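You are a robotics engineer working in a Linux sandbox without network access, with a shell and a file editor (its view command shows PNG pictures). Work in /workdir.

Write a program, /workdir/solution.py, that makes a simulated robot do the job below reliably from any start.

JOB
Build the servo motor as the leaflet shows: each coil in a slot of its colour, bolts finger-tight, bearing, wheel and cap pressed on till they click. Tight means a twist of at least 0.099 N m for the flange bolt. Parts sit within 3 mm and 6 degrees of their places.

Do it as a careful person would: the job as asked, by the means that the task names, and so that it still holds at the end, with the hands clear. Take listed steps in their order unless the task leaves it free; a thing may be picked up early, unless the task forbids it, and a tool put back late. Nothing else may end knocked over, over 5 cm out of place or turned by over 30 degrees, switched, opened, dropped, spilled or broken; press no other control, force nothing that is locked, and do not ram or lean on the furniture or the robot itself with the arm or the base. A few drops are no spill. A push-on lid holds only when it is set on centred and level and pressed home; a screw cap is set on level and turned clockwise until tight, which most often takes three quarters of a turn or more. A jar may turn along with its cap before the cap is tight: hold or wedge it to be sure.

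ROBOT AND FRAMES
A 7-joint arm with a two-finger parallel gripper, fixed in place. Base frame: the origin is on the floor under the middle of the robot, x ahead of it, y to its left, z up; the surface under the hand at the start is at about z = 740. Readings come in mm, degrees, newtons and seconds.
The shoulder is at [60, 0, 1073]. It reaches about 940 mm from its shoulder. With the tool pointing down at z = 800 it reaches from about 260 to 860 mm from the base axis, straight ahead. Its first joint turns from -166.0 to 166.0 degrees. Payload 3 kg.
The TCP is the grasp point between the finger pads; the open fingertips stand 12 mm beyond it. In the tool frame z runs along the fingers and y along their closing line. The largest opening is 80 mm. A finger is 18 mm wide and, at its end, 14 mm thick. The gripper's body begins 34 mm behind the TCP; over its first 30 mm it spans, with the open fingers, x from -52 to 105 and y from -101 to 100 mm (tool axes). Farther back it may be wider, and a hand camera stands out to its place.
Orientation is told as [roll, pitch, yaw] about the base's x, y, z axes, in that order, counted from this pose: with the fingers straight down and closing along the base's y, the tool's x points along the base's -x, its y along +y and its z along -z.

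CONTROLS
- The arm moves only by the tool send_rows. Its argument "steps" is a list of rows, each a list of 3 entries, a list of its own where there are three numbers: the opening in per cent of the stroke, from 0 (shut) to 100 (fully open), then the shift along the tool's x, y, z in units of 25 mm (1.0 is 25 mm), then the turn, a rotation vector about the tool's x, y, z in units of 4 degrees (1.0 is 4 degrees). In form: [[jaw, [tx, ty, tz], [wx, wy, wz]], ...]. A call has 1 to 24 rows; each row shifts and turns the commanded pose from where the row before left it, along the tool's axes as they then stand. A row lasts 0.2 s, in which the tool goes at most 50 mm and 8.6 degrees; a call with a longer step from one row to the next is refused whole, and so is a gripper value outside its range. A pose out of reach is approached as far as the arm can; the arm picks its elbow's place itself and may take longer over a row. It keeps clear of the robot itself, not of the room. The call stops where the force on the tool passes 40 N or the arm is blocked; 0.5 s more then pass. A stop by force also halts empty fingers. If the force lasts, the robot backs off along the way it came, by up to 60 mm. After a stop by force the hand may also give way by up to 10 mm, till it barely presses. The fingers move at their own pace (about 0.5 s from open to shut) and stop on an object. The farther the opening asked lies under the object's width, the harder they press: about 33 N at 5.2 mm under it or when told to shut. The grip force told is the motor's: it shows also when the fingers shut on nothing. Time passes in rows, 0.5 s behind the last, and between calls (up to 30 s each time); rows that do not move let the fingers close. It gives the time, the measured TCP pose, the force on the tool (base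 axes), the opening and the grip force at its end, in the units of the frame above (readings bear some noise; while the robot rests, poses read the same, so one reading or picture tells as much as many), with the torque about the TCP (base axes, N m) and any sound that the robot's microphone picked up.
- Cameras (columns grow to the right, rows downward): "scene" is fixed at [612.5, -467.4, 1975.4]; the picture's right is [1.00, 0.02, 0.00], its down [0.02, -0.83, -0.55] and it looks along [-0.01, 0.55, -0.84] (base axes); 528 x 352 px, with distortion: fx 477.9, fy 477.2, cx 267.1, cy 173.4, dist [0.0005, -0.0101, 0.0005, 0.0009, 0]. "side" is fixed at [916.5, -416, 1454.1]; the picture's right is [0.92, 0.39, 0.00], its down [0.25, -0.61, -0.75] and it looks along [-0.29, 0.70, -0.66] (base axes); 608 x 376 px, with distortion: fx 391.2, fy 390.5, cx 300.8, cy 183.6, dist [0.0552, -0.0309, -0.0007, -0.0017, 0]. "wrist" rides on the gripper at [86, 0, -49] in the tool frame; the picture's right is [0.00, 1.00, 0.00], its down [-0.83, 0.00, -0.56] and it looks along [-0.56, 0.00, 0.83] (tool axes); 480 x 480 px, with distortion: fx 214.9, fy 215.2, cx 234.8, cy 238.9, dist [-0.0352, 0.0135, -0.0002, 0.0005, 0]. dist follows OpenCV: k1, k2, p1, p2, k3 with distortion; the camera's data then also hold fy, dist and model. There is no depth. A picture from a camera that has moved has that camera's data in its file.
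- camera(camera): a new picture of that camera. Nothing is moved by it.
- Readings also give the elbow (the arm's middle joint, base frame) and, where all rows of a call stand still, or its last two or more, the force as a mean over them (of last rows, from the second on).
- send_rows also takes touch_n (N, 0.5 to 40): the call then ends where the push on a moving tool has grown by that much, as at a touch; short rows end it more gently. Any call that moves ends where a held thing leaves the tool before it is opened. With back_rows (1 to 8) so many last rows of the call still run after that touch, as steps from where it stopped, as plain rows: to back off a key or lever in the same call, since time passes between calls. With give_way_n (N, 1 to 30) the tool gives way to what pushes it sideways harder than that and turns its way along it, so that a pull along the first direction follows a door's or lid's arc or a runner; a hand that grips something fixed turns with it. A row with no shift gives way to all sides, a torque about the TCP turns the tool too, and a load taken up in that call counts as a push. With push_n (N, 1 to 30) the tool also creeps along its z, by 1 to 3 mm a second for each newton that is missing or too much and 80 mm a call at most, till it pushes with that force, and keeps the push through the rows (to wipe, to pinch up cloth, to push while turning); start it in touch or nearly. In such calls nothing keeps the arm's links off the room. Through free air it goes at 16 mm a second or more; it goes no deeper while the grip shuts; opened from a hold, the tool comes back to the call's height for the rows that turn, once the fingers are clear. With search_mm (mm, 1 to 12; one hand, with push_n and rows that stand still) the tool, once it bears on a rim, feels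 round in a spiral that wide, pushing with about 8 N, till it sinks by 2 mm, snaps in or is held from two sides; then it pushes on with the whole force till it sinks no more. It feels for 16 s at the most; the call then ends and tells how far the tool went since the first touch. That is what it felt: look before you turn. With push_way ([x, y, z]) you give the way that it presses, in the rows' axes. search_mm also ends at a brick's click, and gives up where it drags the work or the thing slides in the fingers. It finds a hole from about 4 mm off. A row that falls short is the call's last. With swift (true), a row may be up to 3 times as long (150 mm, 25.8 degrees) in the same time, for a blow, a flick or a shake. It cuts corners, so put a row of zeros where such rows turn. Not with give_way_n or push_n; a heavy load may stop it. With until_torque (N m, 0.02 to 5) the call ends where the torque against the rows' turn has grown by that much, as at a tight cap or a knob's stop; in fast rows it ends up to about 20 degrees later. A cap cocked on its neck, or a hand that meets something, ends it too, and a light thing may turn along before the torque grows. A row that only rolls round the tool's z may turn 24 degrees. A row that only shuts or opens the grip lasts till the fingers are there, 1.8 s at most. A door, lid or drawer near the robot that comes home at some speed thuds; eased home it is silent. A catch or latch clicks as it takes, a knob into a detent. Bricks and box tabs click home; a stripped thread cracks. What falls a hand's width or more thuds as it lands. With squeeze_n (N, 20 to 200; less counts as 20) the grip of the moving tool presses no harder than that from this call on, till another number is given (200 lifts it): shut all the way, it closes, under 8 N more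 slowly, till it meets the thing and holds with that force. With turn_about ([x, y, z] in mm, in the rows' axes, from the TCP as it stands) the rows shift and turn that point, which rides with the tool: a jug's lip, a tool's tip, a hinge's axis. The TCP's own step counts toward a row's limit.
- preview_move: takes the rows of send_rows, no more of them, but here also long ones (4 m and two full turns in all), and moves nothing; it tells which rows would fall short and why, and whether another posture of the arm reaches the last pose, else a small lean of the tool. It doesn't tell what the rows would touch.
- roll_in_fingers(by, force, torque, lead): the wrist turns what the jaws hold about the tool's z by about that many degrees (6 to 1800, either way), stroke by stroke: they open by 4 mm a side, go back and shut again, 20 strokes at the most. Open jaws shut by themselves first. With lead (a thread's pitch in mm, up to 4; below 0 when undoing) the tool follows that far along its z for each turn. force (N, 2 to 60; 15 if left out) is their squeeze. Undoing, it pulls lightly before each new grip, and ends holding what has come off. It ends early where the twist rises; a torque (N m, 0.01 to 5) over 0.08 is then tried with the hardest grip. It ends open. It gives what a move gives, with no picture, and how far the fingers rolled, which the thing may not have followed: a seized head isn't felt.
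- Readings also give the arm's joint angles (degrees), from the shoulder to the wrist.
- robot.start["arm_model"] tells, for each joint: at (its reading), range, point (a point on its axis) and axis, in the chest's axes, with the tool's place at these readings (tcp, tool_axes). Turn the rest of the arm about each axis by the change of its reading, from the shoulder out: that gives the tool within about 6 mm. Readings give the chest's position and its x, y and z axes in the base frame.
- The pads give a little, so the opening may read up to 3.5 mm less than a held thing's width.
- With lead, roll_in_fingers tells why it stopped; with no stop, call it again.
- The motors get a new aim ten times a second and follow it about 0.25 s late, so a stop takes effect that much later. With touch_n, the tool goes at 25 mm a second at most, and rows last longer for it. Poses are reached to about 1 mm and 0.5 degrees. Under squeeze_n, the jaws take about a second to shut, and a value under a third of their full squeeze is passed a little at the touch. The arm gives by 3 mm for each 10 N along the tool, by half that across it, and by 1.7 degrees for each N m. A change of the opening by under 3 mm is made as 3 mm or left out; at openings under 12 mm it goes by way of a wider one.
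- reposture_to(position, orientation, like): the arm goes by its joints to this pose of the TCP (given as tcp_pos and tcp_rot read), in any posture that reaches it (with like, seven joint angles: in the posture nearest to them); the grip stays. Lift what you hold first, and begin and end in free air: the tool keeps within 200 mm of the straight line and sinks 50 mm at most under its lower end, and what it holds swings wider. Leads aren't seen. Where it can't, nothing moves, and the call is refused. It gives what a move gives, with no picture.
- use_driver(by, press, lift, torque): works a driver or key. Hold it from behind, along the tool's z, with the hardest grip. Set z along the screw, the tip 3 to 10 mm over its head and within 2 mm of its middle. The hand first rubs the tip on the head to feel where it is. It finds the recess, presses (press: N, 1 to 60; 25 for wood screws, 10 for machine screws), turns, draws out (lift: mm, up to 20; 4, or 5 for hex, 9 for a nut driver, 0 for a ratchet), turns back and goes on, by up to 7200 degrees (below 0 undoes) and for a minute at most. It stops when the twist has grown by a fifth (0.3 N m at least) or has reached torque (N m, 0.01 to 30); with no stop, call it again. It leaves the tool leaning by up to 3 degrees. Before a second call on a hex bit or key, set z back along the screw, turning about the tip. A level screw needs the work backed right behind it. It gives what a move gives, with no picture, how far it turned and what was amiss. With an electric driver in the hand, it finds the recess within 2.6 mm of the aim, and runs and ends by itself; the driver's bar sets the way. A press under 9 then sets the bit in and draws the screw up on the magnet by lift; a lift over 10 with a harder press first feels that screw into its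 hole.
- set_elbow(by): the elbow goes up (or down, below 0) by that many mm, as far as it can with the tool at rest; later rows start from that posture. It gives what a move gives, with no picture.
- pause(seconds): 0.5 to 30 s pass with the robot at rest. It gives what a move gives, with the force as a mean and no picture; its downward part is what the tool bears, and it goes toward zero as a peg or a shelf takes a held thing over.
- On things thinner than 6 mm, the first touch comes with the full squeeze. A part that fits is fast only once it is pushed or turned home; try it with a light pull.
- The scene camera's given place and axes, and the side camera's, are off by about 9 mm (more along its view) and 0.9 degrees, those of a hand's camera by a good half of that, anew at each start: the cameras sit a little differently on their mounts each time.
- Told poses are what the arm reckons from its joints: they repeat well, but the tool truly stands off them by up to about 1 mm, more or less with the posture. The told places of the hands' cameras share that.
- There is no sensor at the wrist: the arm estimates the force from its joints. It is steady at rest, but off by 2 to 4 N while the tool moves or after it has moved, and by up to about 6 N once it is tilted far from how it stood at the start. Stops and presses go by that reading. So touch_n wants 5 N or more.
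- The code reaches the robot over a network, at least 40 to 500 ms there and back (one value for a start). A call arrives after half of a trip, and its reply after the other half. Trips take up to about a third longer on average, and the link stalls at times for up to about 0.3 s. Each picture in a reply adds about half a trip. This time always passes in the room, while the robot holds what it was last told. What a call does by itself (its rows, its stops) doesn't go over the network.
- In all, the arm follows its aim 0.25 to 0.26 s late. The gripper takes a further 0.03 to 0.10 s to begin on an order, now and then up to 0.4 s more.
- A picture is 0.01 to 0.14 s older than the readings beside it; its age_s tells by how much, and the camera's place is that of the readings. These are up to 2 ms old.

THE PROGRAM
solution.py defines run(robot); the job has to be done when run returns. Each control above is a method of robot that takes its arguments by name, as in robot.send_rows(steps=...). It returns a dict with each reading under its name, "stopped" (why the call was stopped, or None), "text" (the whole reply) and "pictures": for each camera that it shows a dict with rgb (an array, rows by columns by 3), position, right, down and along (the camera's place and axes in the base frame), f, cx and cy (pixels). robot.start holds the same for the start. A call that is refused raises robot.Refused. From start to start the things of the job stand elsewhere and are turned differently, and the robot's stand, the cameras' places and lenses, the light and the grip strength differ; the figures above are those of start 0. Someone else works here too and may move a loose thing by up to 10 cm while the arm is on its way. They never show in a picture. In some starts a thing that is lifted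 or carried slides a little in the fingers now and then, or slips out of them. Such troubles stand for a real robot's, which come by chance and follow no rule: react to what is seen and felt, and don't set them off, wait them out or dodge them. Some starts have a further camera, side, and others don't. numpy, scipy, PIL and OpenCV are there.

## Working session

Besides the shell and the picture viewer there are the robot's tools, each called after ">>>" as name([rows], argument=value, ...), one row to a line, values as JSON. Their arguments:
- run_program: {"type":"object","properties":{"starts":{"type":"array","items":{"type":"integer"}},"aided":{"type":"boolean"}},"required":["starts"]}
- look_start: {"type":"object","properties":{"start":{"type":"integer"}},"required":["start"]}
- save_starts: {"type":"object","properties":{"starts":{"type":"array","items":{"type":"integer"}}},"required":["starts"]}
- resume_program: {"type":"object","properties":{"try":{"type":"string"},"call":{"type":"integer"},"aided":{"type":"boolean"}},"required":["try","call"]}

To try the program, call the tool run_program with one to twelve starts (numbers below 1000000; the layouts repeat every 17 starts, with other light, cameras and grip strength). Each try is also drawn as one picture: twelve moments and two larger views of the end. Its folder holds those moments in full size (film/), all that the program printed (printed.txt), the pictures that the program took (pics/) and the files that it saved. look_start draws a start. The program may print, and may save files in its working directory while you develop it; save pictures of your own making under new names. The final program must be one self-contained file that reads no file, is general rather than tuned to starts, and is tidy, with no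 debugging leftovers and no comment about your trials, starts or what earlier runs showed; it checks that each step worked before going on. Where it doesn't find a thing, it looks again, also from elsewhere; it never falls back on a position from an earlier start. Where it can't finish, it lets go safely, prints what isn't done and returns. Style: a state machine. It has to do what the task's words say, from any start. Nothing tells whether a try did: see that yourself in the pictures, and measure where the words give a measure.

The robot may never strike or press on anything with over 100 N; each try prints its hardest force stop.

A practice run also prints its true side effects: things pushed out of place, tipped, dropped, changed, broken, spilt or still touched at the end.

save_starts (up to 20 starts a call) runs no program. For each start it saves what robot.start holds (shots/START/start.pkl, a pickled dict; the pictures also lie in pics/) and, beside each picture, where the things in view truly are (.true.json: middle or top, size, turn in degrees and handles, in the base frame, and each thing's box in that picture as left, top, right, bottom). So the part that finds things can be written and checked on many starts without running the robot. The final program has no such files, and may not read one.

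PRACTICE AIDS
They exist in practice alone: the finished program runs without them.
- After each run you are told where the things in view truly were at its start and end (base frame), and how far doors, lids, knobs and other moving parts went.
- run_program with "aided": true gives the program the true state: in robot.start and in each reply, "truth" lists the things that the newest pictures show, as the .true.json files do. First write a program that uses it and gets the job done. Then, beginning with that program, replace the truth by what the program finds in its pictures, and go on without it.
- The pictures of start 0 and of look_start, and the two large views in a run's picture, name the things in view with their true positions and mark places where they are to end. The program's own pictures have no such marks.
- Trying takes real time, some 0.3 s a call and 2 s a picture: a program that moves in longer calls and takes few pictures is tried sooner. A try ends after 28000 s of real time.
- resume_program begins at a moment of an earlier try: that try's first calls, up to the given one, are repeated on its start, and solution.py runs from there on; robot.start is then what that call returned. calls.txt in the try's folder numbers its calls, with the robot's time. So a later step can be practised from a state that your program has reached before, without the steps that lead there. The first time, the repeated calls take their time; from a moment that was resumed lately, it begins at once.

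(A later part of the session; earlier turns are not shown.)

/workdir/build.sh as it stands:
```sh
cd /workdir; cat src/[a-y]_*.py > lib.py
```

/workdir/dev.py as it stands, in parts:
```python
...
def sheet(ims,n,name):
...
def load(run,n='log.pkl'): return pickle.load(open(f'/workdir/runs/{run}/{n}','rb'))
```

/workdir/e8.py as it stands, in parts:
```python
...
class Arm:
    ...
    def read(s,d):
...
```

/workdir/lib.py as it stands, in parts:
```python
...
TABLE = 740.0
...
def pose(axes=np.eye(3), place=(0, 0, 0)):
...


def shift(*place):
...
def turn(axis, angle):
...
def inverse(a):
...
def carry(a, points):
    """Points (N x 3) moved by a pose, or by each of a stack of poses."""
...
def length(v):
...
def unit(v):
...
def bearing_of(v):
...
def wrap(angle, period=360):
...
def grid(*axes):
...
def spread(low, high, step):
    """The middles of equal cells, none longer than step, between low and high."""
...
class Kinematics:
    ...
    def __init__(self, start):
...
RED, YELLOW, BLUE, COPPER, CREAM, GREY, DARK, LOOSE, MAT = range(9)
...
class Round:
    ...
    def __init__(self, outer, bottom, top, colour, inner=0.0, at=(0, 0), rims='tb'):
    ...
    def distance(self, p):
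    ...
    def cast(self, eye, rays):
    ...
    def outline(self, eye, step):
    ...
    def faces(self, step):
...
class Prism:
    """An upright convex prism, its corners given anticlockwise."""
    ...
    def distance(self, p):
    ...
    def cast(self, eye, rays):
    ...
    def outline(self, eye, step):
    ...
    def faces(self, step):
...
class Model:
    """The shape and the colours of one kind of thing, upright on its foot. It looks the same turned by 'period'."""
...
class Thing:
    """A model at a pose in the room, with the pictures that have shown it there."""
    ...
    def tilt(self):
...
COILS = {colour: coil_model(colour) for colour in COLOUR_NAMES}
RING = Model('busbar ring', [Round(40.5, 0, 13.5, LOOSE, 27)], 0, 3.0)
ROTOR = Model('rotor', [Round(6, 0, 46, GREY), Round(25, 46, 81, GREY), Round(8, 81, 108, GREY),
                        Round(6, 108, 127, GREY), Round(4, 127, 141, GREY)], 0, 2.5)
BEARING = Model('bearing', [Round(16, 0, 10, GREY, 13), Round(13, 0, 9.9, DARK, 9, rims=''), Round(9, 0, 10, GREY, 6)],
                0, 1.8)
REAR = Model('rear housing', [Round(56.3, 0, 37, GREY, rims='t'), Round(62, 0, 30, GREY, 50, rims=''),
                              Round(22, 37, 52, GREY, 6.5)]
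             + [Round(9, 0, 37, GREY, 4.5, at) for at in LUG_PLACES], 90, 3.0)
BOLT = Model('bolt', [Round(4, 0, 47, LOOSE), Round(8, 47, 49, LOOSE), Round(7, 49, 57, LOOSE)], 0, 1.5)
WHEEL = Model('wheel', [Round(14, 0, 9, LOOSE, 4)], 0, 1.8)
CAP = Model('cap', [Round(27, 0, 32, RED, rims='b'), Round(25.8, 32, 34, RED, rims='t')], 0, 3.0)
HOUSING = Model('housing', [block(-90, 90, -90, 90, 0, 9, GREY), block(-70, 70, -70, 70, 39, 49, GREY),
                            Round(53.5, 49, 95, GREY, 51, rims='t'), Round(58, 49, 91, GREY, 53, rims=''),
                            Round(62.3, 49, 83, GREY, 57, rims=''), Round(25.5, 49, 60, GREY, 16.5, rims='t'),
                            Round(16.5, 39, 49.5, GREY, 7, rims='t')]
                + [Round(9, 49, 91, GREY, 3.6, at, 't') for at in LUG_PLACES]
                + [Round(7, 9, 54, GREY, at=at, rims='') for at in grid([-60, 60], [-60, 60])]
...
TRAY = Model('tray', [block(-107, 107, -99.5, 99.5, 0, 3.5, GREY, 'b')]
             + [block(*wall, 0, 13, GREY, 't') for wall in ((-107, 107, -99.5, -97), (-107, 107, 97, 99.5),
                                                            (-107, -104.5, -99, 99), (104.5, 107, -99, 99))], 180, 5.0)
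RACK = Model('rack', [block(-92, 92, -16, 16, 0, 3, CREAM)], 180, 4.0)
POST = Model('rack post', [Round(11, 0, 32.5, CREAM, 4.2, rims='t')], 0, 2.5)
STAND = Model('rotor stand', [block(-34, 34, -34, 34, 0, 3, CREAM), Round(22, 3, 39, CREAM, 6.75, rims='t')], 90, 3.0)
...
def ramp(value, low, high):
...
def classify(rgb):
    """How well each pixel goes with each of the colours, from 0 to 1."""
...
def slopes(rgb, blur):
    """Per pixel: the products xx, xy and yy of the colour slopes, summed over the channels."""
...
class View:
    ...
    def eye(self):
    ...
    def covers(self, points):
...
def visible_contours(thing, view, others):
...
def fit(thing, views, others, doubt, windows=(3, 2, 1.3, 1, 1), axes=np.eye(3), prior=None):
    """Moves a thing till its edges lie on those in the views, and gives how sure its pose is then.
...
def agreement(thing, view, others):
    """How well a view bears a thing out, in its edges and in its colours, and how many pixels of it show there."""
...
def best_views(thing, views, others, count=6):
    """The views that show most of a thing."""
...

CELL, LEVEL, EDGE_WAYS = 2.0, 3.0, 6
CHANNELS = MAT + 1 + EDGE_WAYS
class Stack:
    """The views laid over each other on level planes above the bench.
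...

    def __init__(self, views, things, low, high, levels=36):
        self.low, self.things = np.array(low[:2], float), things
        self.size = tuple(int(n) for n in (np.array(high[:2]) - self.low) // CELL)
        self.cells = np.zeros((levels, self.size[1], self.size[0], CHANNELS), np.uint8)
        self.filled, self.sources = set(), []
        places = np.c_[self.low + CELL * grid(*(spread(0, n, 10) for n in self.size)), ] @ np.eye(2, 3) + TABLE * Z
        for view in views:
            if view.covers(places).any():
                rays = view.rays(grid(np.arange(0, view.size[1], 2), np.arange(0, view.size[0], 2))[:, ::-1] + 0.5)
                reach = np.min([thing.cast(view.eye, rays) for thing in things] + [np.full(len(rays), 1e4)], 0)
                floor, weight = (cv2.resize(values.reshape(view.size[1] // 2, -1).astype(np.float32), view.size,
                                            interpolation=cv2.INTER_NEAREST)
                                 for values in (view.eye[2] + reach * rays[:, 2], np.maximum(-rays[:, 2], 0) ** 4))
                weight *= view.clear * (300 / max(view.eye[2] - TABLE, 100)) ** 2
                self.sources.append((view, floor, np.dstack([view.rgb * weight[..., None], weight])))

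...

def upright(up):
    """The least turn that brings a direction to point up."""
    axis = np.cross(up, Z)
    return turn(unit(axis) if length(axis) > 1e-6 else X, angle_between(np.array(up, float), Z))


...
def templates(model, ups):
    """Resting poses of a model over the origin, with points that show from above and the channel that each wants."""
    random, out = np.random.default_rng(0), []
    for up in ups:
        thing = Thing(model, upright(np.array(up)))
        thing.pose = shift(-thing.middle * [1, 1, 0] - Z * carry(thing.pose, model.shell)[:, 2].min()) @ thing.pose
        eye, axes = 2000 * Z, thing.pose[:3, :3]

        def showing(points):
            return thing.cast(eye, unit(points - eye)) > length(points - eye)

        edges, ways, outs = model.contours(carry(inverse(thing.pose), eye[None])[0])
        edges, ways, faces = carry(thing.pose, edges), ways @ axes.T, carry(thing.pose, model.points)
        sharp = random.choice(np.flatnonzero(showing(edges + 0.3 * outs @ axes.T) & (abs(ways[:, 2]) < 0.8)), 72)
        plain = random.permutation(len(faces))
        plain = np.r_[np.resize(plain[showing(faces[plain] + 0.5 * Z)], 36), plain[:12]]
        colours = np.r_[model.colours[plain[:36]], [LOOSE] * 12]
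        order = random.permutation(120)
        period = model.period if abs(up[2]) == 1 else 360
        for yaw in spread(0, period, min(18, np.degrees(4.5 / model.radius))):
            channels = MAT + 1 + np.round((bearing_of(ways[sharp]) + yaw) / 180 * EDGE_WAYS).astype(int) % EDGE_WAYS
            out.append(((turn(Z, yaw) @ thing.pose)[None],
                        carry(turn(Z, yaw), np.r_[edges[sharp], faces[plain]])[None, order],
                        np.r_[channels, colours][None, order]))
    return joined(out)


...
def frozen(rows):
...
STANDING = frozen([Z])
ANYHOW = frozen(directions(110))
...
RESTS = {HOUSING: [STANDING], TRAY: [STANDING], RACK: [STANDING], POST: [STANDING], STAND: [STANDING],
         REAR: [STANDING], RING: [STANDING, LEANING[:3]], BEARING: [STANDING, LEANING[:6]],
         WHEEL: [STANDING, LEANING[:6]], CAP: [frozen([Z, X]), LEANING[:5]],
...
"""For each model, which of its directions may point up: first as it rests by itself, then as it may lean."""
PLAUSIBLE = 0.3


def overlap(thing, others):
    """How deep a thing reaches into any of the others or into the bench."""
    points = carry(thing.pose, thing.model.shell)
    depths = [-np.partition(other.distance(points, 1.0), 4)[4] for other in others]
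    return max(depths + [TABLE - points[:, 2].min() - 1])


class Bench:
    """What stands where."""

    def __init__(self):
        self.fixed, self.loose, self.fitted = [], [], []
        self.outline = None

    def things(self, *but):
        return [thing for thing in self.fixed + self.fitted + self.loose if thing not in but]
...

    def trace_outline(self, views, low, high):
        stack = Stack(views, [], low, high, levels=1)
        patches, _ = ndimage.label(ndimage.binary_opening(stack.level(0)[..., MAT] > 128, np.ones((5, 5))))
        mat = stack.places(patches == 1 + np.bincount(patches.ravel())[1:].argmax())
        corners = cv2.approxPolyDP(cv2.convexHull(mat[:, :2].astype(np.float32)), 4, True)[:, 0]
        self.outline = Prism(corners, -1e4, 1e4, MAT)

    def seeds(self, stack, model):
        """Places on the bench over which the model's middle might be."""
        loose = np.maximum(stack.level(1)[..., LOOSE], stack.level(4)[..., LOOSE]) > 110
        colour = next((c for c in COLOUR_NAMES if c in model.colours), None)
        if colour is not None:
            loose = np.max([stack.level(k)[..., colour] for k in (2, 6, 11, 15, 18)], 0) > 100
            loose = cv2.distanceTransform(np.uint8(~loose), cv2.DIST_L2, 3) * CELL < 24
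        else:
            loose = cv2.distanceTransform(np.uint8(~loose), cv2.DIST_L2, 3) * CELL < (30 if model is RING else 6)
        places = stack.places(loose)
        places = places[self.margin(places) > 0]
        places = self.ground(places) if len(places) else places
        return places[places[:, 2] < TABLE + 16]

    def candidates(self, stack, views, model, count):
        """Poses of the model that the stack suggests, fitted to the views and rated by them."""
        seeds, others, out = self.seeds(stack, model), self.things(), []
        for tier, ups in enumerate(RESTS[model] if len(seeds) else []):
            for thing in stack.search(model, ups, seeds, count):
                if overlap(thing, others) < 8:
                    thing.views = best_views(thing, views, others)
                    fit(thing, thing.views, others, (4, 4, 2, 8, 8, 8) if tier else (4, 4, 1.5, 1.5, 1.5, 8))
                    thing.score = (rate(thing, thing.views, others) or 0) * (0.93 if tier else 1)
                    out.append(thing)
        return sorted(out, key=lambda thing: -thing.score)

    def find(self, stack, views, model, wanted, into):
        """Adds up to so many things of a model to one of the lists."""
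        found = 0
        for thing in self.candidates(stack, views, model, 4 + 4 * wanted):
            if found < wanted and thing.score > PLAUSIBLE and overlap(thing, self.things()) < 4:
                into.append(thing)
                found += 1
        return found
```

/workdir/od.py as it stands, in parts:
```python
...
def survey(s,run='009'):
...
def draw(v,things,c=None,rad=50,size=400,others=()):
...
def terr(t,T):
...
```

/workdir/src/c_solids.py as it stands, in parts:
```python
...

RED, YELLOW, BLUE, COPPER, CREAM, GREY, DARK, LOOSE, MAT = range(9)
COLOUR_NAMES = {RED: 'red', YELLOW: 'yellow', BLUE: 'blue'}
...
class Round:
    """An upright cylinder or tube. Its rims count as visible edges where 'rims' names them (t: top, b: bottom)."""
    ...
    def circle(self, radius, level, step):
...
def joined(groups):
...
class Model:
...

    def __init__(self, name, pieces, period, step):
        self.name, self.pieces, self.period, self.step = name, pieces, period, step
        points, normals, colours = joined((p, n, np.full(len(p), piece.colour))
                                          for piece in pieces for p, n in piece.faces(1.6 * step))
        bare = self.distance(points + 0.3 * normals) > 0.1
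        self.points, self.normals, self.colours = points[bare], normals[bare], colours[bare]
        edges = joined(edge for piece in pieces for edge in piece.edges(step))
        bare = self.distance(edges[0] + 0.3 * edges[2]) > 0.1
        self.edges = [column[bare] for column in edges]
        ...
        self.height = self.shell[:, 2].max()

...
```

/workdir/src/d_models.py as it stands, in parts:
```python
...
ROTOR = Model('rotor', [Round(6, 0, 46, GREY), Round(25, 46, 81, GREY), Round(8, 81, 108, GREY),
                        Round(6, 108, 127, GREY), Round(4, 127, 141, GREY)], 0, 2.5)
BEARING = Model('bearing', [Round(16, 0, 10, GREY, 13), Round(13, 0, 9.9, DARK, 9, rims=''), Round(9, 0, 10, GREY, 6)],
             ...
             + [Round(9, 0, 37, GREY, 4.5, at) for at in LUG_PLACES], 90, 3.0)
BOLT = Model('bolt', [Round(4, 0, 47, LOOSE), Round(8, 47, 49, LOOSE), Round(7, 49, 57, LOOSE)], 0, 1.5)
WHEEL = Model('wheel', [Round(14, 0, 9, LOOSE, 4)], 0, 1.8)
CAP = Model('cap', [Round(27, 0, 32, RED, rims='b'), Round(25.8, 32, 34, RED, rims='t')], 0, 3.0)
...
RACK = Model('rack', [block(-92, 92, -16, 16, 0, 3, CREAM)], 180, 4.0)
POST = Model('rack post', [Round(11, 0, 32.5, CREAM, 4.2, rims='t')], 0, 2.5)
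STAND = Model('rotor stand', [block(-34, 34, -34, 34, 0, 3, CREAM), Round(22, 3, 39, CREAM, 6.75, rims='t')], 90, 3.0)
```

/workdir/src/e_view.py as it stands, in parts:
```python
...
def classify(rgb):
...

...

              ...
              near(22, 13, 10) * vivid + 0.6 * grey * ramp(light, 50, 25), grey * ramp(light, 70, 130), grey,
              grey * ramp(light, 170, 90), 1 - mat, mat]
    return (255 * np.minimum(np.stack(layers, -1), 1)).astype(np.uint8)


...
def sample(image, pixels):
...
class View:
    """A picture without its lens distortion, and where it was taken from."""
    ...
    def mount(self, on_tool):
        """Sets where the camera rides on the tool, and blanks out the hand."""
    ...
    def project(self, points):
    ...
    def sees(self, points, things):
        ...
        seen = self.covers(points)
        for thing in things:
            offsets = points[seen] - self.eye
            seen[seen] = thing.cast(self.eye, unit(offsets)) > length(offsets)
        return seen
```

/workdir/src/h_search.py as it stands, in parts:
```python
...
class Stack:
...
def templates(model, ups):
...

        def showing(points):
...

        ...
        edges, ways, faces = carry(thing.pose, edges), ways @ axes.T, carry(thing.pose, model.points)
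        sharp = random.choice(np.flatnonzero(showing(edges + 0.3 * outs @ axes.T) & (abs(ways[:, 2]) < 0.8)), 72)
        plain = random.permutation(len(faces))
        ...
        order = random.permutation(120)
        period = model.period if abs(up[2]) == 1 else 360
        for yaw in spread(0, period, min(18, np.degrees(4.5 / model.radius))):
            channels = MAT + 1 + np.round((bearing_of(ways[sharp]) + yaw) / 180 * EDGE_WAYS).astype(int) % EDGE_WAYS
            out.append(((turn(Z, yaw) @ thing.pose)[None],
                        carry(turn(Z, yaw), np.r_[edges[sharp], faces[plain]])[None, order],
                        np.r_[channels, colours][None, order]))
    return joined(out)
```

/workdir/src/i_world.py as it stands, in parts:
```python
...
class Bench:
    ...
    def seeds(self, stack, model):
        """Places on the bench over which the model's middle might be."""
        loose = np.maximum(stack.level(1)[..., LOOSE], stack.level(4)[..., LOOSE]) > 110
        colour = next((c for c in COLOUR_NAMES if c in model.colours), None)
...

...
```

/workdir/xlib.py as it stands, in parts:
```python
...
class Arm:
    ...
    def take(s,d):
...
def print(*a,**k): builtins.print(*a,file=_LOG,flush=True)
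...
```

```bash
cd /workdir/src && python3 - <<'E'
s=open('h_search.py').read()
a=s.index("    def __init__(self, views");b=s.index("def upright")
s=s[:a]+'''    def __init__(self, views, things, frame, sides):
        self.frame = frame @ shift(-sides[0] / 2, -sides[1] / 2, 0)
        self.size = int(sides[0] / CELL), int(sides[1] / CELL)
        self.cells = np.zeros((LEVELS, self.size[1], self.size[0], CHANNELS), np.uint8)
        self.filled, self.sources = set(), []
        places = carry(self.frame, grid(spread(0, sides[0], 20), spread(0, sides[1], 20), [0]))
        for view in views:
            if view.covers(places).any():
                rays = view.rays(grid(np.arange(0, view.size[1], 2), np.arange(0, view.size[0], 2))[:, ::-1] + 0.5)
                reach = np.min([thing.cast(view.eye, rays) for thing in things] + [np.full(len(rays), 1e4)], 0)
                floor, weight = (cv2.resize(values.reshape(view.size[1] // 2, -1).astype(np.float32), view.size,
                                            interpolation=cv2.INTER_NEAREST)
                                 for values in (view.eye[2] + reach * rays[:, 2], np.maximum(-rays[:, 2], 0) ** 4))
                weight *= view.clear * (300 / max(view.eye[2] - TABLE, 100)) ** 2
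                self.sources.append((view, floor, np.dstack([view.rgb * weight[..., None], weight])))

    def level(self, k):
        if k not in self.filled:
            self.filled.add(k)
            origin, total = self.frame[:3, 3] + k * LEVEL * Z, np.zeros((*self.size[::-1], 4), np.float32)
            for view, floor, image in self.sources:
                if view.eye[2] > origin[2] + 20:
                    warp = view.lens @ view.camera[:3, :3].T @ np.c_[CELL * self.frame[:3, :2], origin - view.eye]
                    shown = cv2.copyTo(image, (floor < origin[2] + 2.5).view(np.uint8))
                    total += cv2.warpPerspective(shown, warp, self.size, flags=cv2.INTER_LINEAR | cv2.WARP_INVERSE_MAP)
            mean, known = total[..., :3] / (total[..., 3:] + 1e-6), total[..., 3:] > 0.01
            xx, xy, yy = cv2.split(cv2.GaussianBlur(slopes(mean, 0.5), (0, 0), 0.6))
            edges = [np.sqrt(np.maximum((yy - xx) * np.cos(2 * a) - 2 * xy * np.sin(2 * a), 0))
                     for a in np.arange(EDGE_WAYS, dtype=np.float32) * np.pi / EDGE_WAYS]
            inside = cv2.erode(known.view(np.uint8), np.ones((5, 5), np.uint8))[..., None]
            self.cells[k, ..., :MAT + 1] = classify(mean) * known
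            self.cells[k, ..., MAT + 1:] = 255 * ramp(np.dstack(edges), 0.1, 0.9) * inside
        return self.cells[k]

    def places(self, mask):
        return carry(self.frame, CELL * np.argwhere(mask)[:, ::-1] @ np.eye(2, 3))

    def offsets(self, points, channels):
        steps = np.round(points / [CELL, CELL, LEVEL]).astype(np.int32)
        return ((steps[..., 2] * self.size[1] + steps[..., 1]) * self.size[0] + steps[..., 0]) * CHANNELS + channels

    def search(self, model, ups, seeds, count):
        """The likeliest poses of a model that rests on one of the seeds with one of its 'ups' pointing up."""
        poses, points, channels = templates(model, ups)
        seeds = carry(inverse(self.frame), seeds)
        for k in np.unique(np.add.outer(np.unique((points[..., 2] / LEVEL).round()), (0, 1, 2, 3))):
            self.level(int(k))
        offsets, starts, flat = self.offsets(points, channels), self.offsets(seeds, 0), self.cells.reshape(-1)

        def total(ways, spots, columns):
            return sum(flat.take(column[ways] + starts[spots], mode='clip').astype(np.int32) for column in columns)

        def leading(sums, keep):
            return np.argpartition(sums, -keep)[-keep:] if len(sums) > keep else np.arange(len(sums))

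        first = [leading(total(way, slice(None), offsets.T[:12]), 200000 // len(poses)) for way in range(len(poses))]
        ways, spots = np.repeat(np.arange(len(poses)), len(first[0])), np.concatenate(first)
        kept = leading(total(ways, spots, offsets.T[:36]), 20000)
        ways, spots = ways[kept], spots[kept]
        sums, out = total(ways, spots, offsets.T), []
        while len(out) < count and sums.any():
            i = sums.argmax()
            out.append(Thing(model, self.frame @ shift(seeds[spots[i]]) @ poses[ways[i]]))
            facing = poses[:, :3, 2 if model.period == 0 else 0:3]
            alike = (facing * facing[ways[i]]).sum(1).min(1) > 0.85
            rivals = sum(length(thing.middle - out[-1].middle) < 0.6 * model.radius for thing in out)
            sums[(length(seeds[spots] - seeds[spots[i]]) < 0.5 * model.radius) & (alike[ways] | (rivals >= 5))] = 0
        return out


'''+s[b:]
s=s.replace("CELL, LEVEL, EDGE_WAYS = 2.0, 3.0, 6","CELL, LEVEL, LEVELS, EDGE_WAYS = 2.0, 3.0, 37, 6")
s=s.replace("return thing.cast(eye, unit(points - eye)) > length(points - eye)","return (thing.cast(eye, unit(points - eye)) > length(points - eye)) & (points[:, 2] < (LEVELS - 4) * LEVEL)")
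s=s.replace("plain = random.permutation(len(faces))","plain = random.permutation(np.flatnonzero(faces[:, 2] < (LEVELS - 4) * LEVEL))")
open('h_search.py','w').write(s)
s=open('d_models.py').read()
s+='''LEAFLET = Model('leaflet', [Prism([(0, 0), (160, 0), (150, 250)], 0, 405, CREAM)], 360, 7.0)
'''
open('d_models.py','w').write(s)
s=open('i_world.py').read()
s=s.replace("REAR: [STANDING],","LEAFLET: [frozen([Y])], REAR: [STANDING],")
a=s.index("def overlap");b=s.index("class Bench")
s=s[:a]+'''def overlap(thing, others):
    """The share of a thing that lies within any of the others or under the bench's top."""
    points = carry(thing.pose, thing.model.points - 1.5 * thing.model.normals)
    return np.any([other.distance(points, 1.0) < 0 for other in others] + [points[:, 2] < TABLE - 1], 0).mean()


'''+s[b:]
a=s.index("    def trace_outline");b=s.index("    def seeds")
s=s[:a]+'''    def trace_outline(self, views, around):
        stack = Stack(views, [], shift(*around[:2], TABLE), (2 * RANGE, 2 * RANGE))
        patches, _ = ndimage.label(ndimage.binary_opening(stack.level(0)[..., MAT] > 128, np.ones((5, 5))))
        mat = stack.places(patches == 1 + np.bincount(patches.ravel())[1:].argmax())
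        mat = mat[length(mat - around * [1, 1, 0] - TABLE * Z) < RANGE, :2].astype(np.float32)
        self.outline = Prism(cv2.approxPolyDP(cv2.convexHull(mat), 4, True)[:, 0], -1e4, 1e4, MAT)

    def stack(self, views):
        middle, sides, angle = cv2.minAreaRect(self.outline.corners[:, :2].astype(np.float32))
        return Stack(views, self.things(), shift(*middle, TABLE) @ turn(Z, angle), np.add(sides, 40))

'''+s[b:]
s=s.replace("PLAUSIBLE = 0.3","PLAUSIBLE = 0.3\nRANGE = 1050.0")
s=s.replace("overlap(thing, others) < 8","overlap(thing, others) < 0.4").replace("overlap(thing, self.things()) < 4","overlap(thing, self.things()) < 0.12")
s=s.replace("        places = stack.places(loose)\n","        places = stack.places(loose)[::2 if model.radius > 100 else 1]\n")
s=s.replace("stack.search(model, ups, seeds, count)","stack.search(model, ups, seeds[::3 if ups is ANYHOW else 1], count)")
open('i_world.py','w').write(s)
E
cd /workdir; sh build.sh; cat > t.py <<'E'
from od import *
import lib,resource
for s in map(int,sys.argv[1:]):
    V,M,P,T,st=survey(s);t=time.time();B=Bench()
    B.trace_outline(V,np.array([60,0,0]))
    S=B.stack(V)
    for m,n in ((HOUSING,1),(LEAFLET,1),(TRAY,1),(RACK,1),(STAND,1),(POST,4)): B.find(S,V,m,n,B.fixed)
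    print(s,[f'{t.model.name[:4]} {t.score:.2f}' for t in B.fixed],round(time.time()-t,1),(inverse(B.fixed[0].pose)@B.fixed[1].pose)[:3,3])
    for m,n in ((REAR,1),(CAP,1),(RING,1),(ROTOR,1),*((c,3) for c in COILS.values()),(BEARING,1),(WHEEL,1),(BOLT,4)):
        t=time.time();k=len(B.loose)
        if m in(REAR,BEARING,): S=B.stack(V)
        C=B.candidates(S,V,m,4+4*n);o=[]
        for c in C:
            if overlap(c,B.things())<.12:
                e,x=terr(c,T)
                if len(o)<n: B.loose.append(c);o.append(f'{c.score:.2f}'+(f' {length(e):.1f}' if x and length(e)>2 else '')+(f' y{wrap(bearing_of(c.pose[:3,0])-x["yaw"]):.0f} t{c.tilt:.0f}/{x["tilt"]:.0f}' if 'coil' in m.name and x and (abs(wrap(bearing_of(c.pose[:3,0])-x["yaw"]))>4 or abs(c.tilt-x['tilt'])>3) else ''))
                else: o.append(f'n{c.score:.2f}');break
        print(' ',m.name[:4],'|'.join(o),f'({time.time()-t:.0f}s)',end='')
    print(resource.getrusage(0).ru_maxrss//1000)
    pickle.dump([(t.model.name,t.pose,t.score) for t in B.things()],open(f'/tmp/w{s}.pkl','wb'))
E
cat > par.sh <<'E'
# par.sh script "args1" "args2"
export OMP_NUM_THREADS=1 OPENBLAS_NUM_THREADS=1 OPENCV_FOR_THREADS_NUM=1
python3 $1 $2 > /tmp/o1 2>&1 & python3 $1 $3 > /tmp/o2 2>&1; wait; cat /tmp/o1 /tmp/o2
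E
sh par.sh t.py "0 2" "6 8"
```

```text
0 ['hous 0.66', 'leaf 0.46', 'rack 0.69', 'roto 0.78'] 15.1 [ 236.38 -263.64    1.45]
  rear 0.53|n0.07 (4s)  cap 0.59 (2s)  busb 0.75 (2s)  roto 0.17 163.5|n0.16 (3s)  red  0.49|0.42 2.3|0.41 2.2|n0.22 (5s)  yell 0.50|0.49|0.22 175.2 y131 t0/0|n0.21 (5s)  blue 0.50|0.38|0.08 932.6 y-169 t175/0 (4s)  bear 0.43 704.7|n0.33 (5s)  whee 0.81|n0.55 (1s)  bolt 0.29 155.5|0.27 385.1|0.27 128.4|0.26 125.9|n0.25 (7s)593
2 ['hous 0.64', 'leaf 0.55', 'tray 0.55', 'rack 0.45', 'roto 0.60'] 16.7 [-161.2  -401.4    -5.22]
  rear 0.61|n0.07 (6s)  cap 0.58|n0.02 (3s)  busb 0.73|n0.04 (3s)  roto 0.48|n0.12 (4s)  red  0.58|0.47|0.39 2.5|n0.12 (6s)  yell 0.54 2.1|0.52|0.50 (6s)  blue 0.50|0.42|0.28 4.0 y1 t12/0|n0.04 (5s)  bear 0.64|n0.23 (7s)  whee 0.75|n0.29 (2s)  bolt 0.37|0.36 497.2|0.36 185.0|0.34|n0.33 (7s)786
6 ['hous 0.60', 'leaf 0.54', 'tray 0.47', 'rack 0.60', 'roto 0.71'] 16.0 [194.63 238.95  -0.25]
  rear 0.51|n0.08 (5s)  cap 0.52|n0.06 (2s)  busb 0.78|n0.17 (2s)  roto 0.18 499.2|n0.18 (3s)  red  0.60|0.54|0.49|n0.10 (4s)  yell 0.38|0.36 y-6 t52/55|0.20 6.4 y3 t79/90|n0.10 (5s)  blue 0.52|0.50|0.46 (5s)  bear 0.53|n0.24 (6s)  whee 0.70|n0.30 (2s)  bolt 0.40 299.1|0.34 70.1|0.31 191.0|0.31 90.2|n0.29 (6s)682
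8 ['hous 0.54', 'leaf 0.56', 'rack 0.78', 'roto 0.75'] 18.2 [ 392.79 -233.93    5.54]
  rear 0.49 2.5|n0.11 (5s)  cap 0.54|n0.05 (4s)  busb 0.61|n0.16 (3s)  roto 0.48|n0.14 (4s)  red  0.50|0.45|0.44|n0.22 (4s)  yell 0.47|0.41|0.33 (6s)  blue 0.47|0.39|0.34|n0.05 (5s)  bear 0.28|n0.25 (6s)  whee 0.78|n0.32 (2s)  bolt 0.35|0.33 215.7|0.31 336.3|0.28 423.7|n0.25 (5s)781
```

```bash
cd /workdir; cat >> od.py <<'E'
import lib
MODELS={m.name:m for m in [HOUSING,LEAFLET,TRAY,RACK,POST,STAND,REAR,CAP,RING,ROTOR,BEARING,WHEEL,BOLT,*COILS.values()]}
def world(s): return [Thing(MODELS[n],p,score=c) for n,p,c in pickle.load(open(f'/tmp/w{s}.pkl','rb'))]
E
cat > t2.py <<'E'
from od import *
ims=[]
for s,ii in ((0,(1,5)),(8,(2,7))):
    V,M,P,T,st=survey(s);W=world(s)
    ims+=[draw(V[i],W,size=800,others=W) for i in ii]
sheet(ims,2,'a')
E
python3 t2.py
```

```text
(no output)
```

View /workdir/v/a.png

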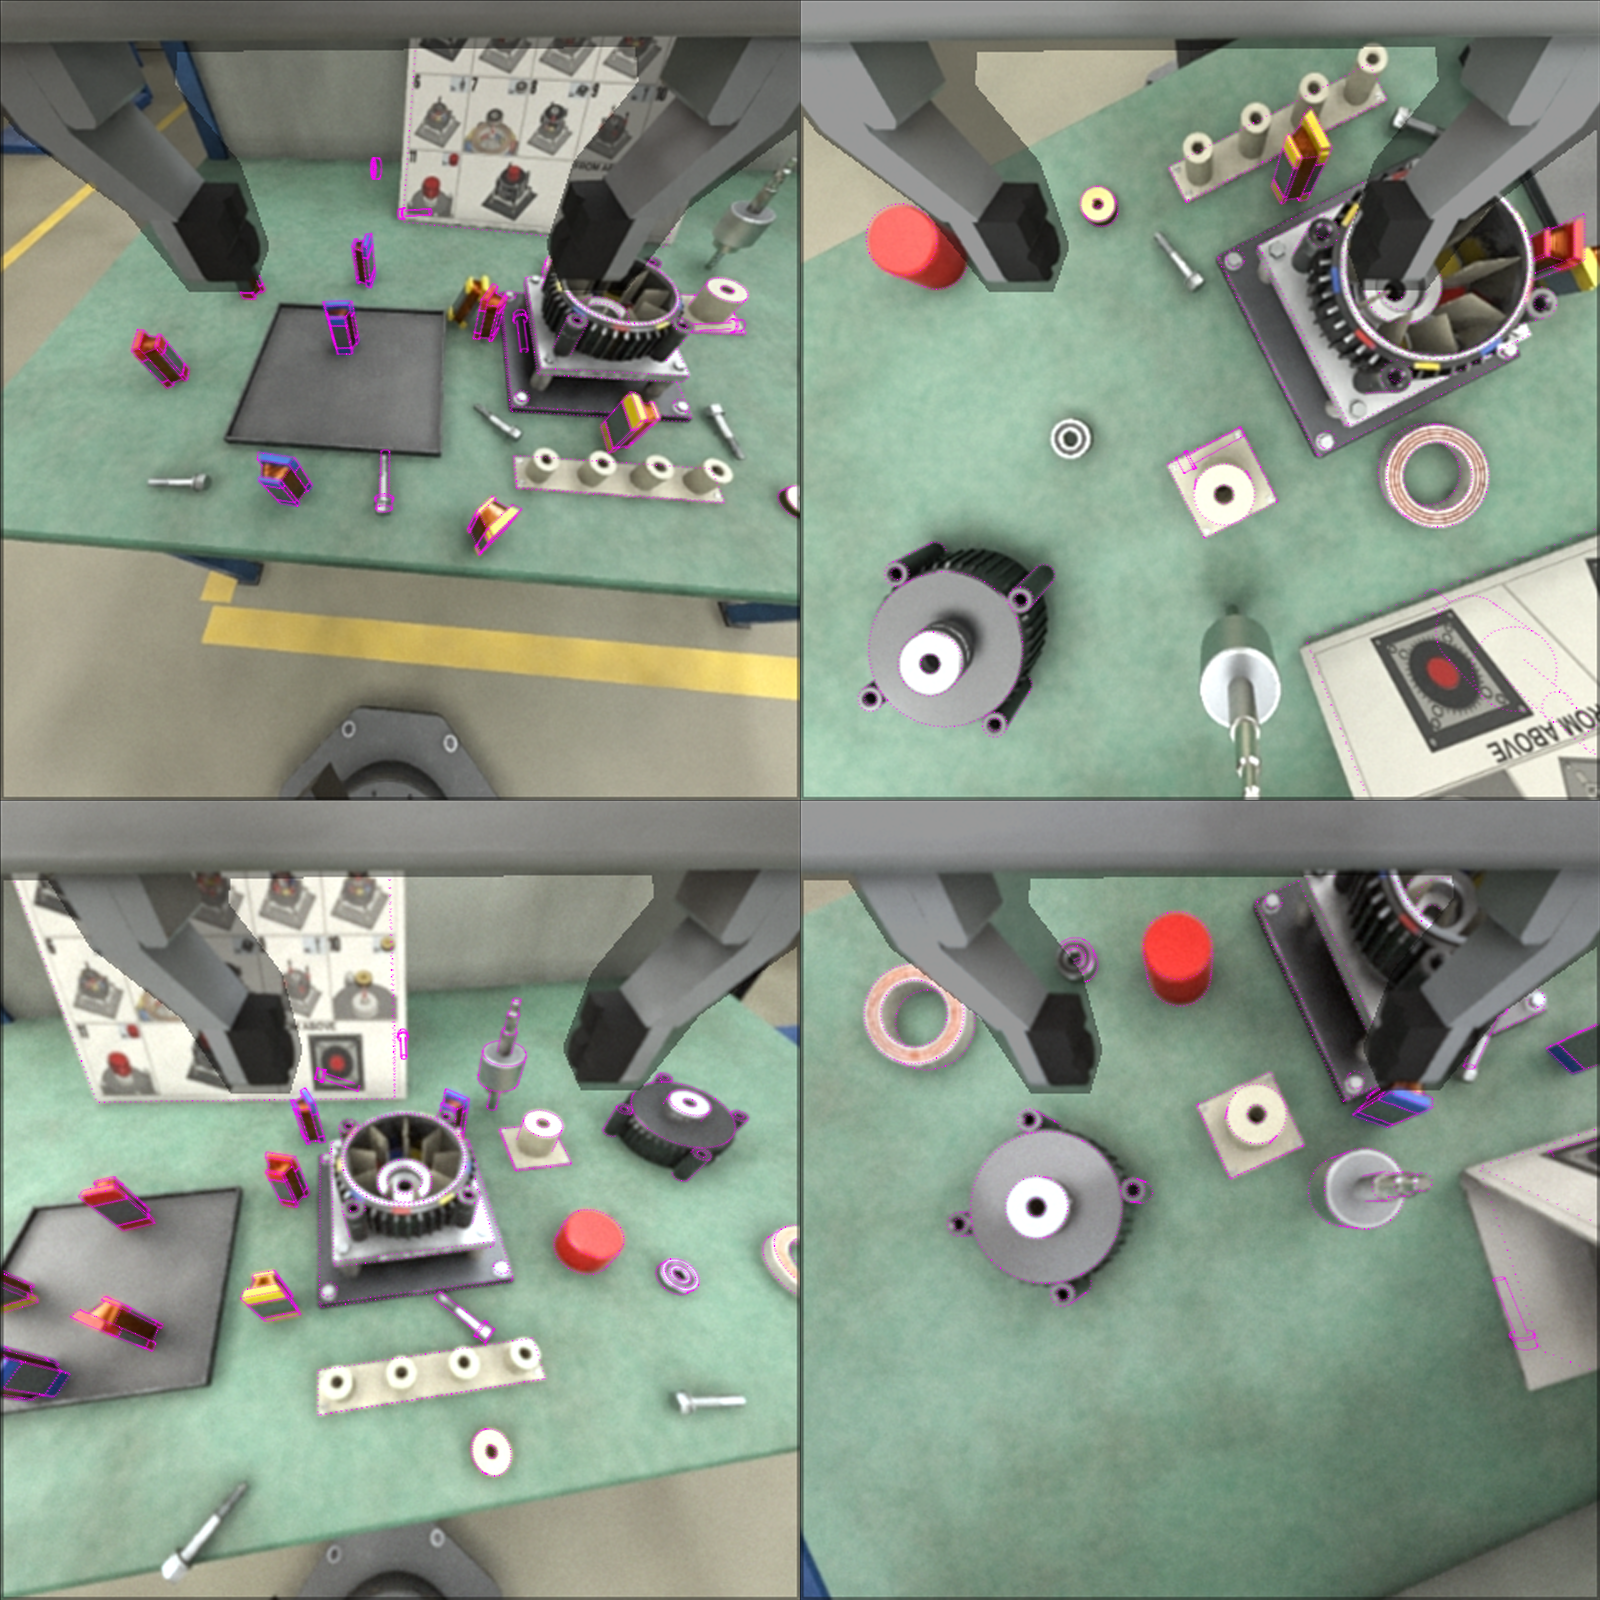

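```bash
cd /workdir; cat >> od.py <<'E'
def oldviews(run='003_start0',f='ba.pkl'):
    V=[]
    for p in pickle.load(open(f'/workdir/runs/{run}/{f}','rb')):
        v=View(p,p['R'] is not None and pose(p['R'],p['tcp']),p.get('w',80));cam=v.camera;v.mount(inverse(v.tool)@cam);v.tag=p['tag'];V.append(v)
    return V
def lying(m,c,az,tilt=95):
    R=turn(Z,az+180)@turn(Y,180-tilt);return shift(np.array(c,float))@R@shift(-m.middle)
E
cat > t2.py <<'E'
from od import *
V=oldviews();ims=[]
for m,T,rad in ((BOLT,lying(BOLT,(613.5,160,746),-125.5),36),(BOLT,lying(BOLT,(450.5,319,746),90),36),(ROTOR,shift(873,292,740),80),(BEARING,shift(777,123,740),22),(WHEEL,shift(591.6,85.1,740),22)):
    t=Thing(m,T);vs=best_views(t,V,[],6);sd=fit(t,vs,[],(4,4,2,8,8,8))
    print(m.name,t.middle,t.tilt.round(1),sd,[np.round(agreement(t,v,[])[:2],2).tolist() for v in vs])
    ims+=[draw(v,[t],t.middle,rad,360) for v in (vs[0],vs[1],vs[-1])]
sheet(ims,5,'a')
E
python3 t2.py
```

```text
bolt [613.56 159.92 745.37] 85.5 [0.07 0.06 0.13 4.58 6.54 0.65] [[0.28, 0.71], [0.3, 0.78], [0.32, 0.7], [0.35, 0.7], [0.34, 0.77], [0.36, 0.73]]
bolt [450.43 317.8  744.99] 84.2 [0.11 0.11 0.21 0.45 7.96 0.84] [[0.36, 0.67], [0.38, 0.73], [0.39, 0.76], [0.28, 0.86], [0.42, 0.81], [0.44, 0.8]]
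rotor [874.37 291.66 810.03] 0.8 [0.14 0.07 0.13 0.14 0.14 8.  ] [[0.64, 0.64], [0.61, 0.61], [0.77, 0.64], [0.68, 0.73], [0.63, 0.67], [0.71, 0.62]]
bearing [778.14 122.19 743.71] 0.4 [0.07 0.05 0.07 0.3  0.25 8.  ] [[0.77, 0.81], [0.76, 0.77], [0.65, 0.62], [0.58, 0.58], [0.82, 0.55], [0.8, 0.58]]
wheel [591.84  85.15 744.36] 0.4 [0.04 0.04 0.06 0.38 0.38 8.  ] [[0.57, 1.0], [0.66, 0.94], [0.79, 1.0], [0.76, 0.89], [0.78, 0.98], [0.83, 0.97]]
```

View /workdir/v/a.png

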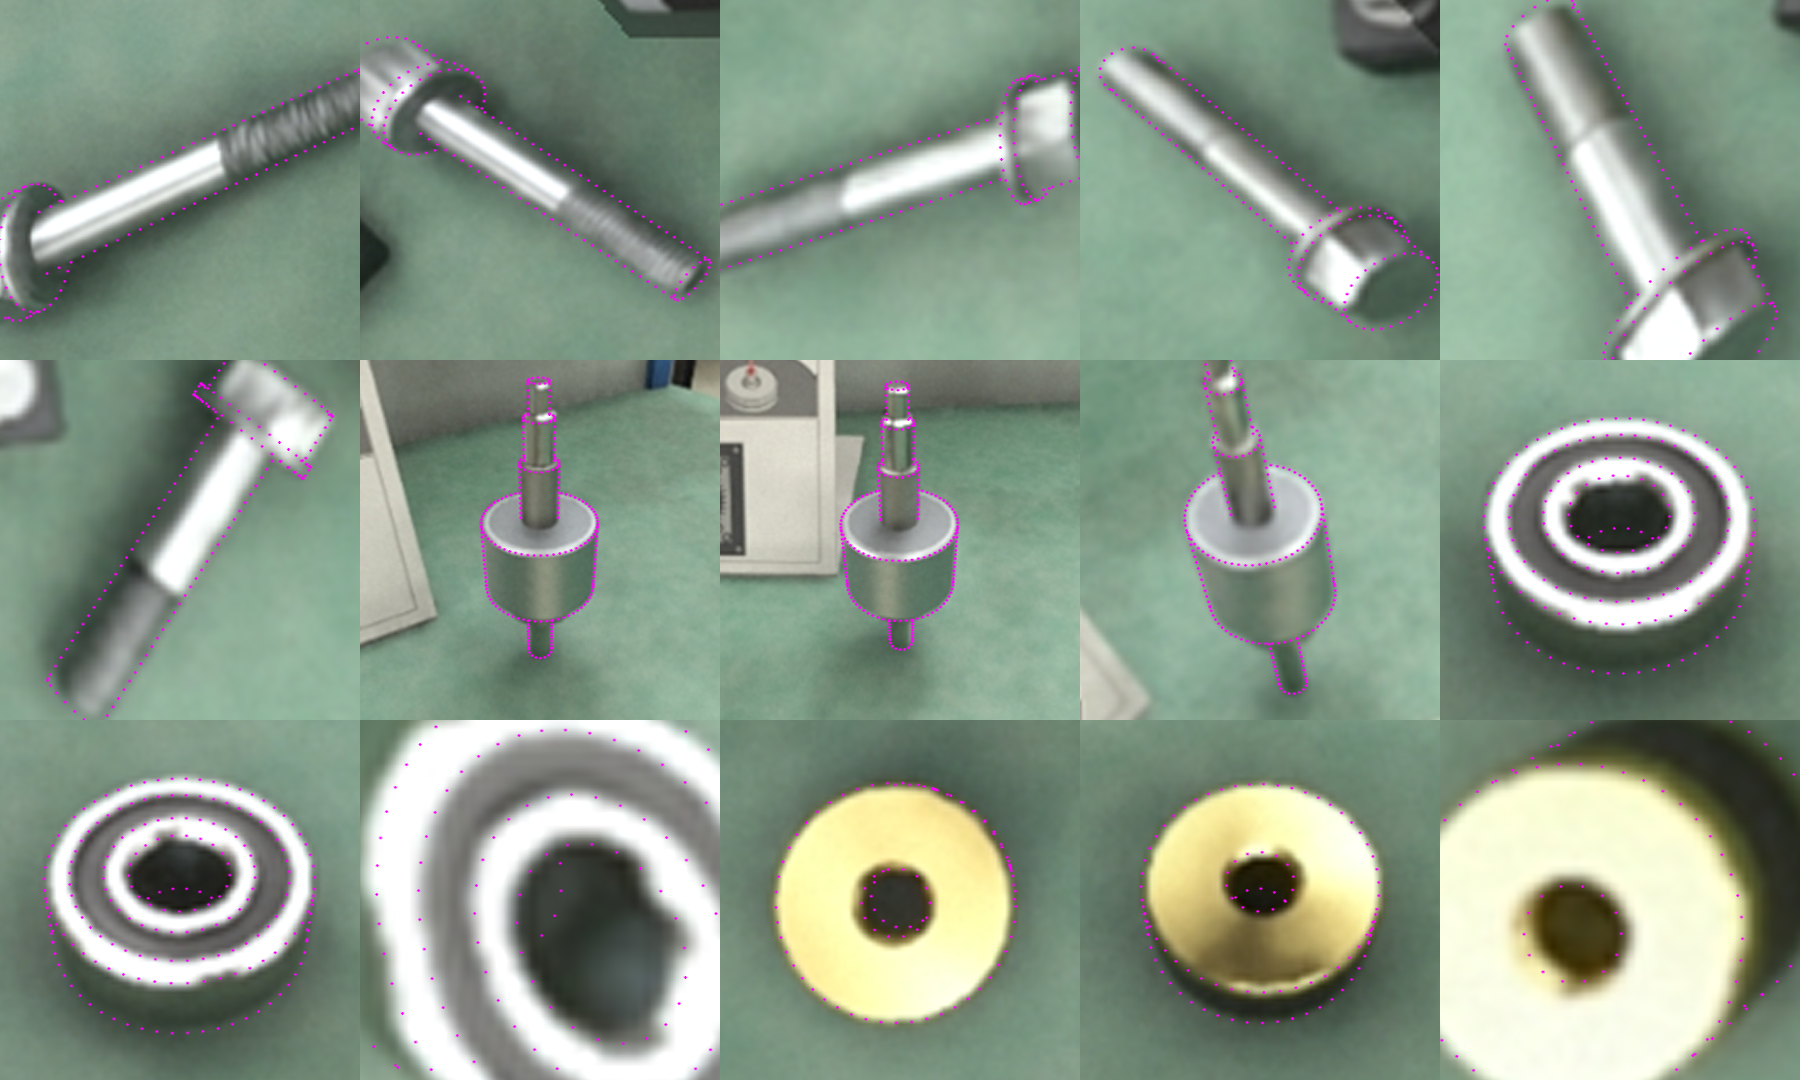

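```bash
cd /workdir/src && python3 - <<'E'
s=open('c_solids.py').read()
s=s.replace("RED, YELLOW, BLUE, COPPER, CREAM, GREY, DARK, LOOSE, MAT = range(9)","RED, YELLOW, BLUE, COPPER, CREAM, GREY, DARK, LOOSE, MIRROR, MAT = range(10)")
s=s.replace('''    def __init__(self, name, pieces, period, step):''','''    def __init__(self, name, pieces, period, step, shiny=False):''')
s=s.replace('''        bare = self.distance(points + 0.3 * normals) > 0.1
        self.points''','''        colours[shiny & (normals[:, 2] == 0)] = MIRROR
        bare = self.distance(points + 0.3 * normals) > 0.1
        self.points''')
open('c_solids.py','w').write(s)
s=open('e_view.py').read()
s=s.replace("1 - mat, mat]","1 - mat, 1 - 0.3 * mat, mat]")
open('e_view.py','w').write(s)
s=open('d_models.py').read()
s=s.replace("Round(4, 127, 141, GREY)], 0, 2.5)","Round(4, 127, 141, GREY)], 0, 2.5, shiny=True)")
s=s.replace("                0, 1.8)\nREAR","                0, 1.8, shiny=True)\nREAR")
s=s.replace("Round(14, 0, 9, LOOSE, 4)], 0, 1.8)","Round(14, 0, 9, LOOSE, 4)], 0, 1.8)")
s=s.replace("[Round(4, 0, 47, LOOSE), Round(8, 47, 49, LOOSE), Round(7, 49, 57, LOOSE)], 0, 1.5)","[Round(3.7, 0, 22, LOOSE), Round(3.7, 22, 47, LOOSE), Round(7.8, 47, 49, LOOSE),\n                      Round(6.8, 49, 57, LOOSE)], 0, 1.5)")
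s=s.replace("Round(11, 0, 32.5, CREAM","Round(11, 0, 29.5, CREAM").replace("0, 405, CREAM","0, 430, CREAM")
open('d_models.py','w').write(s)
s=open('h_search.py').read()
s=s.replace('''                weight *= view.clear *''','''                for thing in things:
                    for pixel in view.project(carry(thing.pose, visible_contours(thing, view, things)[0]))[0]:
                        cv2.circle(weight, pixel.round().astype(int), 2, 0, -1)
                weight *= view.clear *''')
a=s.index("        sharp = random");b=s.index("        period = model")
s=s[:a]+'''        sharp = random.choice(np.flatnonzero(showing(edges + 0.3 * outs @ axes.T) & (abs(ways[:, 2]) < 0.8)), 64)
        plain = random.choice(np.flatnonzero(showing(faces + 0.5 * Z) & (model.normals @ axes[2] > 0.3)), 36)
        beside = np.concatenate([edges[sharp] + side * unit(np.cross(ways[sharp], Z)) for side in (-5, 5)])
        beside = random.choice(beside[np.isinf(thing.cast(eye, unit(beside - eye)))], 24)
        points, order = np.r_[edges[sharp], faces[plain], beside], random.permutation(124)
'''+s[b:]
a=s.index("            out.append(((turn(Z, yaw)");b=s.index("    return joined(out)")
s=s[:a]+'''            out.append(((turn(Z, yaw) @ thing.pose)[None], carry(turn(Z, yaw), points)[None, order],
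                        np.r_[channels, model.colours[plain], [MAT] * 24][None, order]))
'''+s[b:]
open('h_search.py','w').write(s)
s=open('i_world.py').read()
s=s.replace("loose = np.maximum(stack.level(1)[..., LOOSE], stack.level(4)[..., LOOSE]) > 110","loose = np.max([stack.level(k)[..., LOOSE] for k in (1, 4) + (27,) * (model is ROTOR)], 0) > 110")
open('i_world.py','w').write(s)
E
cd /workdir; sh build.sh; cat > t2.py <<'E'
from od import *
for s in (0,8,4):
    V,M,P,T,st=survey(s);B=Bench();B.trace_outline(V,np.array([60,0,0]));S=B.stack(V);B.find(S,V,HOUSING,1,B.fixed)
    for m in (LEAFLET,TRAY):
        print(m.name,[((inverse(B.fixed[0].pose)@shift(c.middle))[:3,3].round(),round(c.score,2),round(overlap(c,B.things()),2)) for c in B.candidates(S,V,m,8)[:3]])
    Q=carry(inverse(B.fixed[0].pose),P);Q=Q[(Q[:,2]>30)&(length(Q[:,:2])>230)&(length(Q[:,:2])<520)&(Q[:,2]<300)]
    c=Q.mean(0);k=0 if abs(c[0])>abs(c[1]) else 1;d=abs(Q[:,k]);g=np.ones(len(d),bool)
    for th in (30,10,3,2): p=np.polyfit(Q[g,2],d[g],1);g=abs(np.polyval(p,Q[:,2])-d)<th
    print(p,g.sum(),Q[g,1-k].min(),Q[g,1-k].max(),Q[g,2].max())
H=B.fixed[0].pose;n=np.array([p[0],0,1.]);n/=length(n);o=H[:3,3]+p[1]*X
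a,b=np.meshgrid(np.arange(260,-260,-.8),np.arange(340,-20,-.8));Pl=o+a[...,None]*Y+b[...,None]*n
from meas import grid as gr
sheet([cv2.remap(V[i].rgb,V[i].project(Pl)[0].astype(np.float32),None,cv2.INTER_CUBIC)[...,::-1] for i in (1,2)],2,'a')
E
python3 t2.py
```

```text
leaflet [(array([329.,  66., 123.]), np.float64(0.32), np.float64(0.0)), (array([319., -20., 124.]), np.float64(0.31), np.float64(0.0)), (array([314., -74., 123.]), np.float64(0.3), np.float64(0.0))]
tray [(array([-50., 270.,   5.]), np.float64(0.53), np.float64(0.59)), (array([-53., 276.,   5.]), np.float64(0.24), np.float64(0.43)), (array([-52., 262.,   6.]), np.float64(0.23), np.float64(0.16))]
[  0.51 251.83] 93 1.3610644204934204 118.94547321619807 142.40535571431099
leaflet [(array([ 176., -292.,  125.]), np.float64(0.66), np.float64(0.0)), (array([ 185., -291.,  127.]), np.float64(0.53), np.float64(0.0)), (array([ 317., -308.,  127.]), np.float64(0.38), np.float64(0.0))]
tray [(array([285.,  44.,   6.]), np.float64(0.42), np.float64(0.54)), (array([278.,  41.,   7.]), np.float64(0.2), np.float64(0.18)), (array([  65., -290.,    3.]), np.float64(0.18), np.float64(0.49))]
[  0.43 216.53] 55 29.87053149134394 238.70051985966504 192.27100383602294
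leaflet [(array([  11., -305.,  126.]), np.float64(0.64), np.float64(0.0)), (array([  -1., -308.,  123.]), np.float64(0.53), np.float64(0.01)), (array([ 137., -318.,  124.]), np.float64(0.35), np.float64(0.0))]
tray [(array([270.,  50.,   5.]), np.float64(0.51), np.float64(0.0)), (array([270.,  50.,   5.]), np.float64(0.51), np.float64(0.0)), (array([269.,  48.,   5.]), np.float64(0.21), np.float64(0.12))]
[  0.55 224.88] 68 -45.40856374306463 174.08141864865578 169.40549633134833
```

```bash
cd /workdir; cat > t2.py <<'E'
from od import *
from scipy.optimize import minimize
D=[]
for s in (0,2,4,6,8,11):
    V,M,P,T,st=survey(s);B=Bench();B.trace_outline(V,np.array([60,0,0]));S=B.stack(V);B.find(S,V,HOUSING,1,B.fixed)
    c=B.candidates(S,V,LEAFLET,8)[0];tr=B.candidates(S,V,TRAY,4)[0];D.append((V,c,tr,B.fixed[0]));del S
pickle.dump([(c.pose,t.pose,h.pose) for V,c,t,h in D],open('/tmp/lf.pkl','wb'))
ims=[]
for V,c,tr,h in D[:6]:
    n=unit(np.array([150,250,0.]));a,b=np.meshgrid(np.arange(-60,490,1.),np.arange(340,-30,-1.));Pl=carry(c.pose,(a[...,None]*Z+b[...,None]*n).reshape(-1,3)).reshape(*a.shape,3)
    ims_=[np.where(sample(v.clear,v.project(Pl)[0])[...,None]>0,cv2.remap(v.rgb,v.project(Pl)[0].astype(np.float32),None,cv2.INTER_LINEAR),np.nan) for v in V if length(v.eye-c.middle)>330]
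    im=np.nan_to_num(np.nanmedian(ims_,0)).astype(np.uint8)[...,::-1].copy();cv2.rectangle(im,(60,340-291),(490,340),(255,0,255),1);ims.append(im)
sheet(ims,3,'a')
E
python3 t2.py 2>&1 | grep -v -i warn
```

```text
  im=np.nan_to_num(np.nanmedian(ims_,0)).astype(np.uint8)[...,::-1].copy();cv2.rectangle(im,(60,340-291),(490,340),(255,0,255),1);ims.append(im)
```

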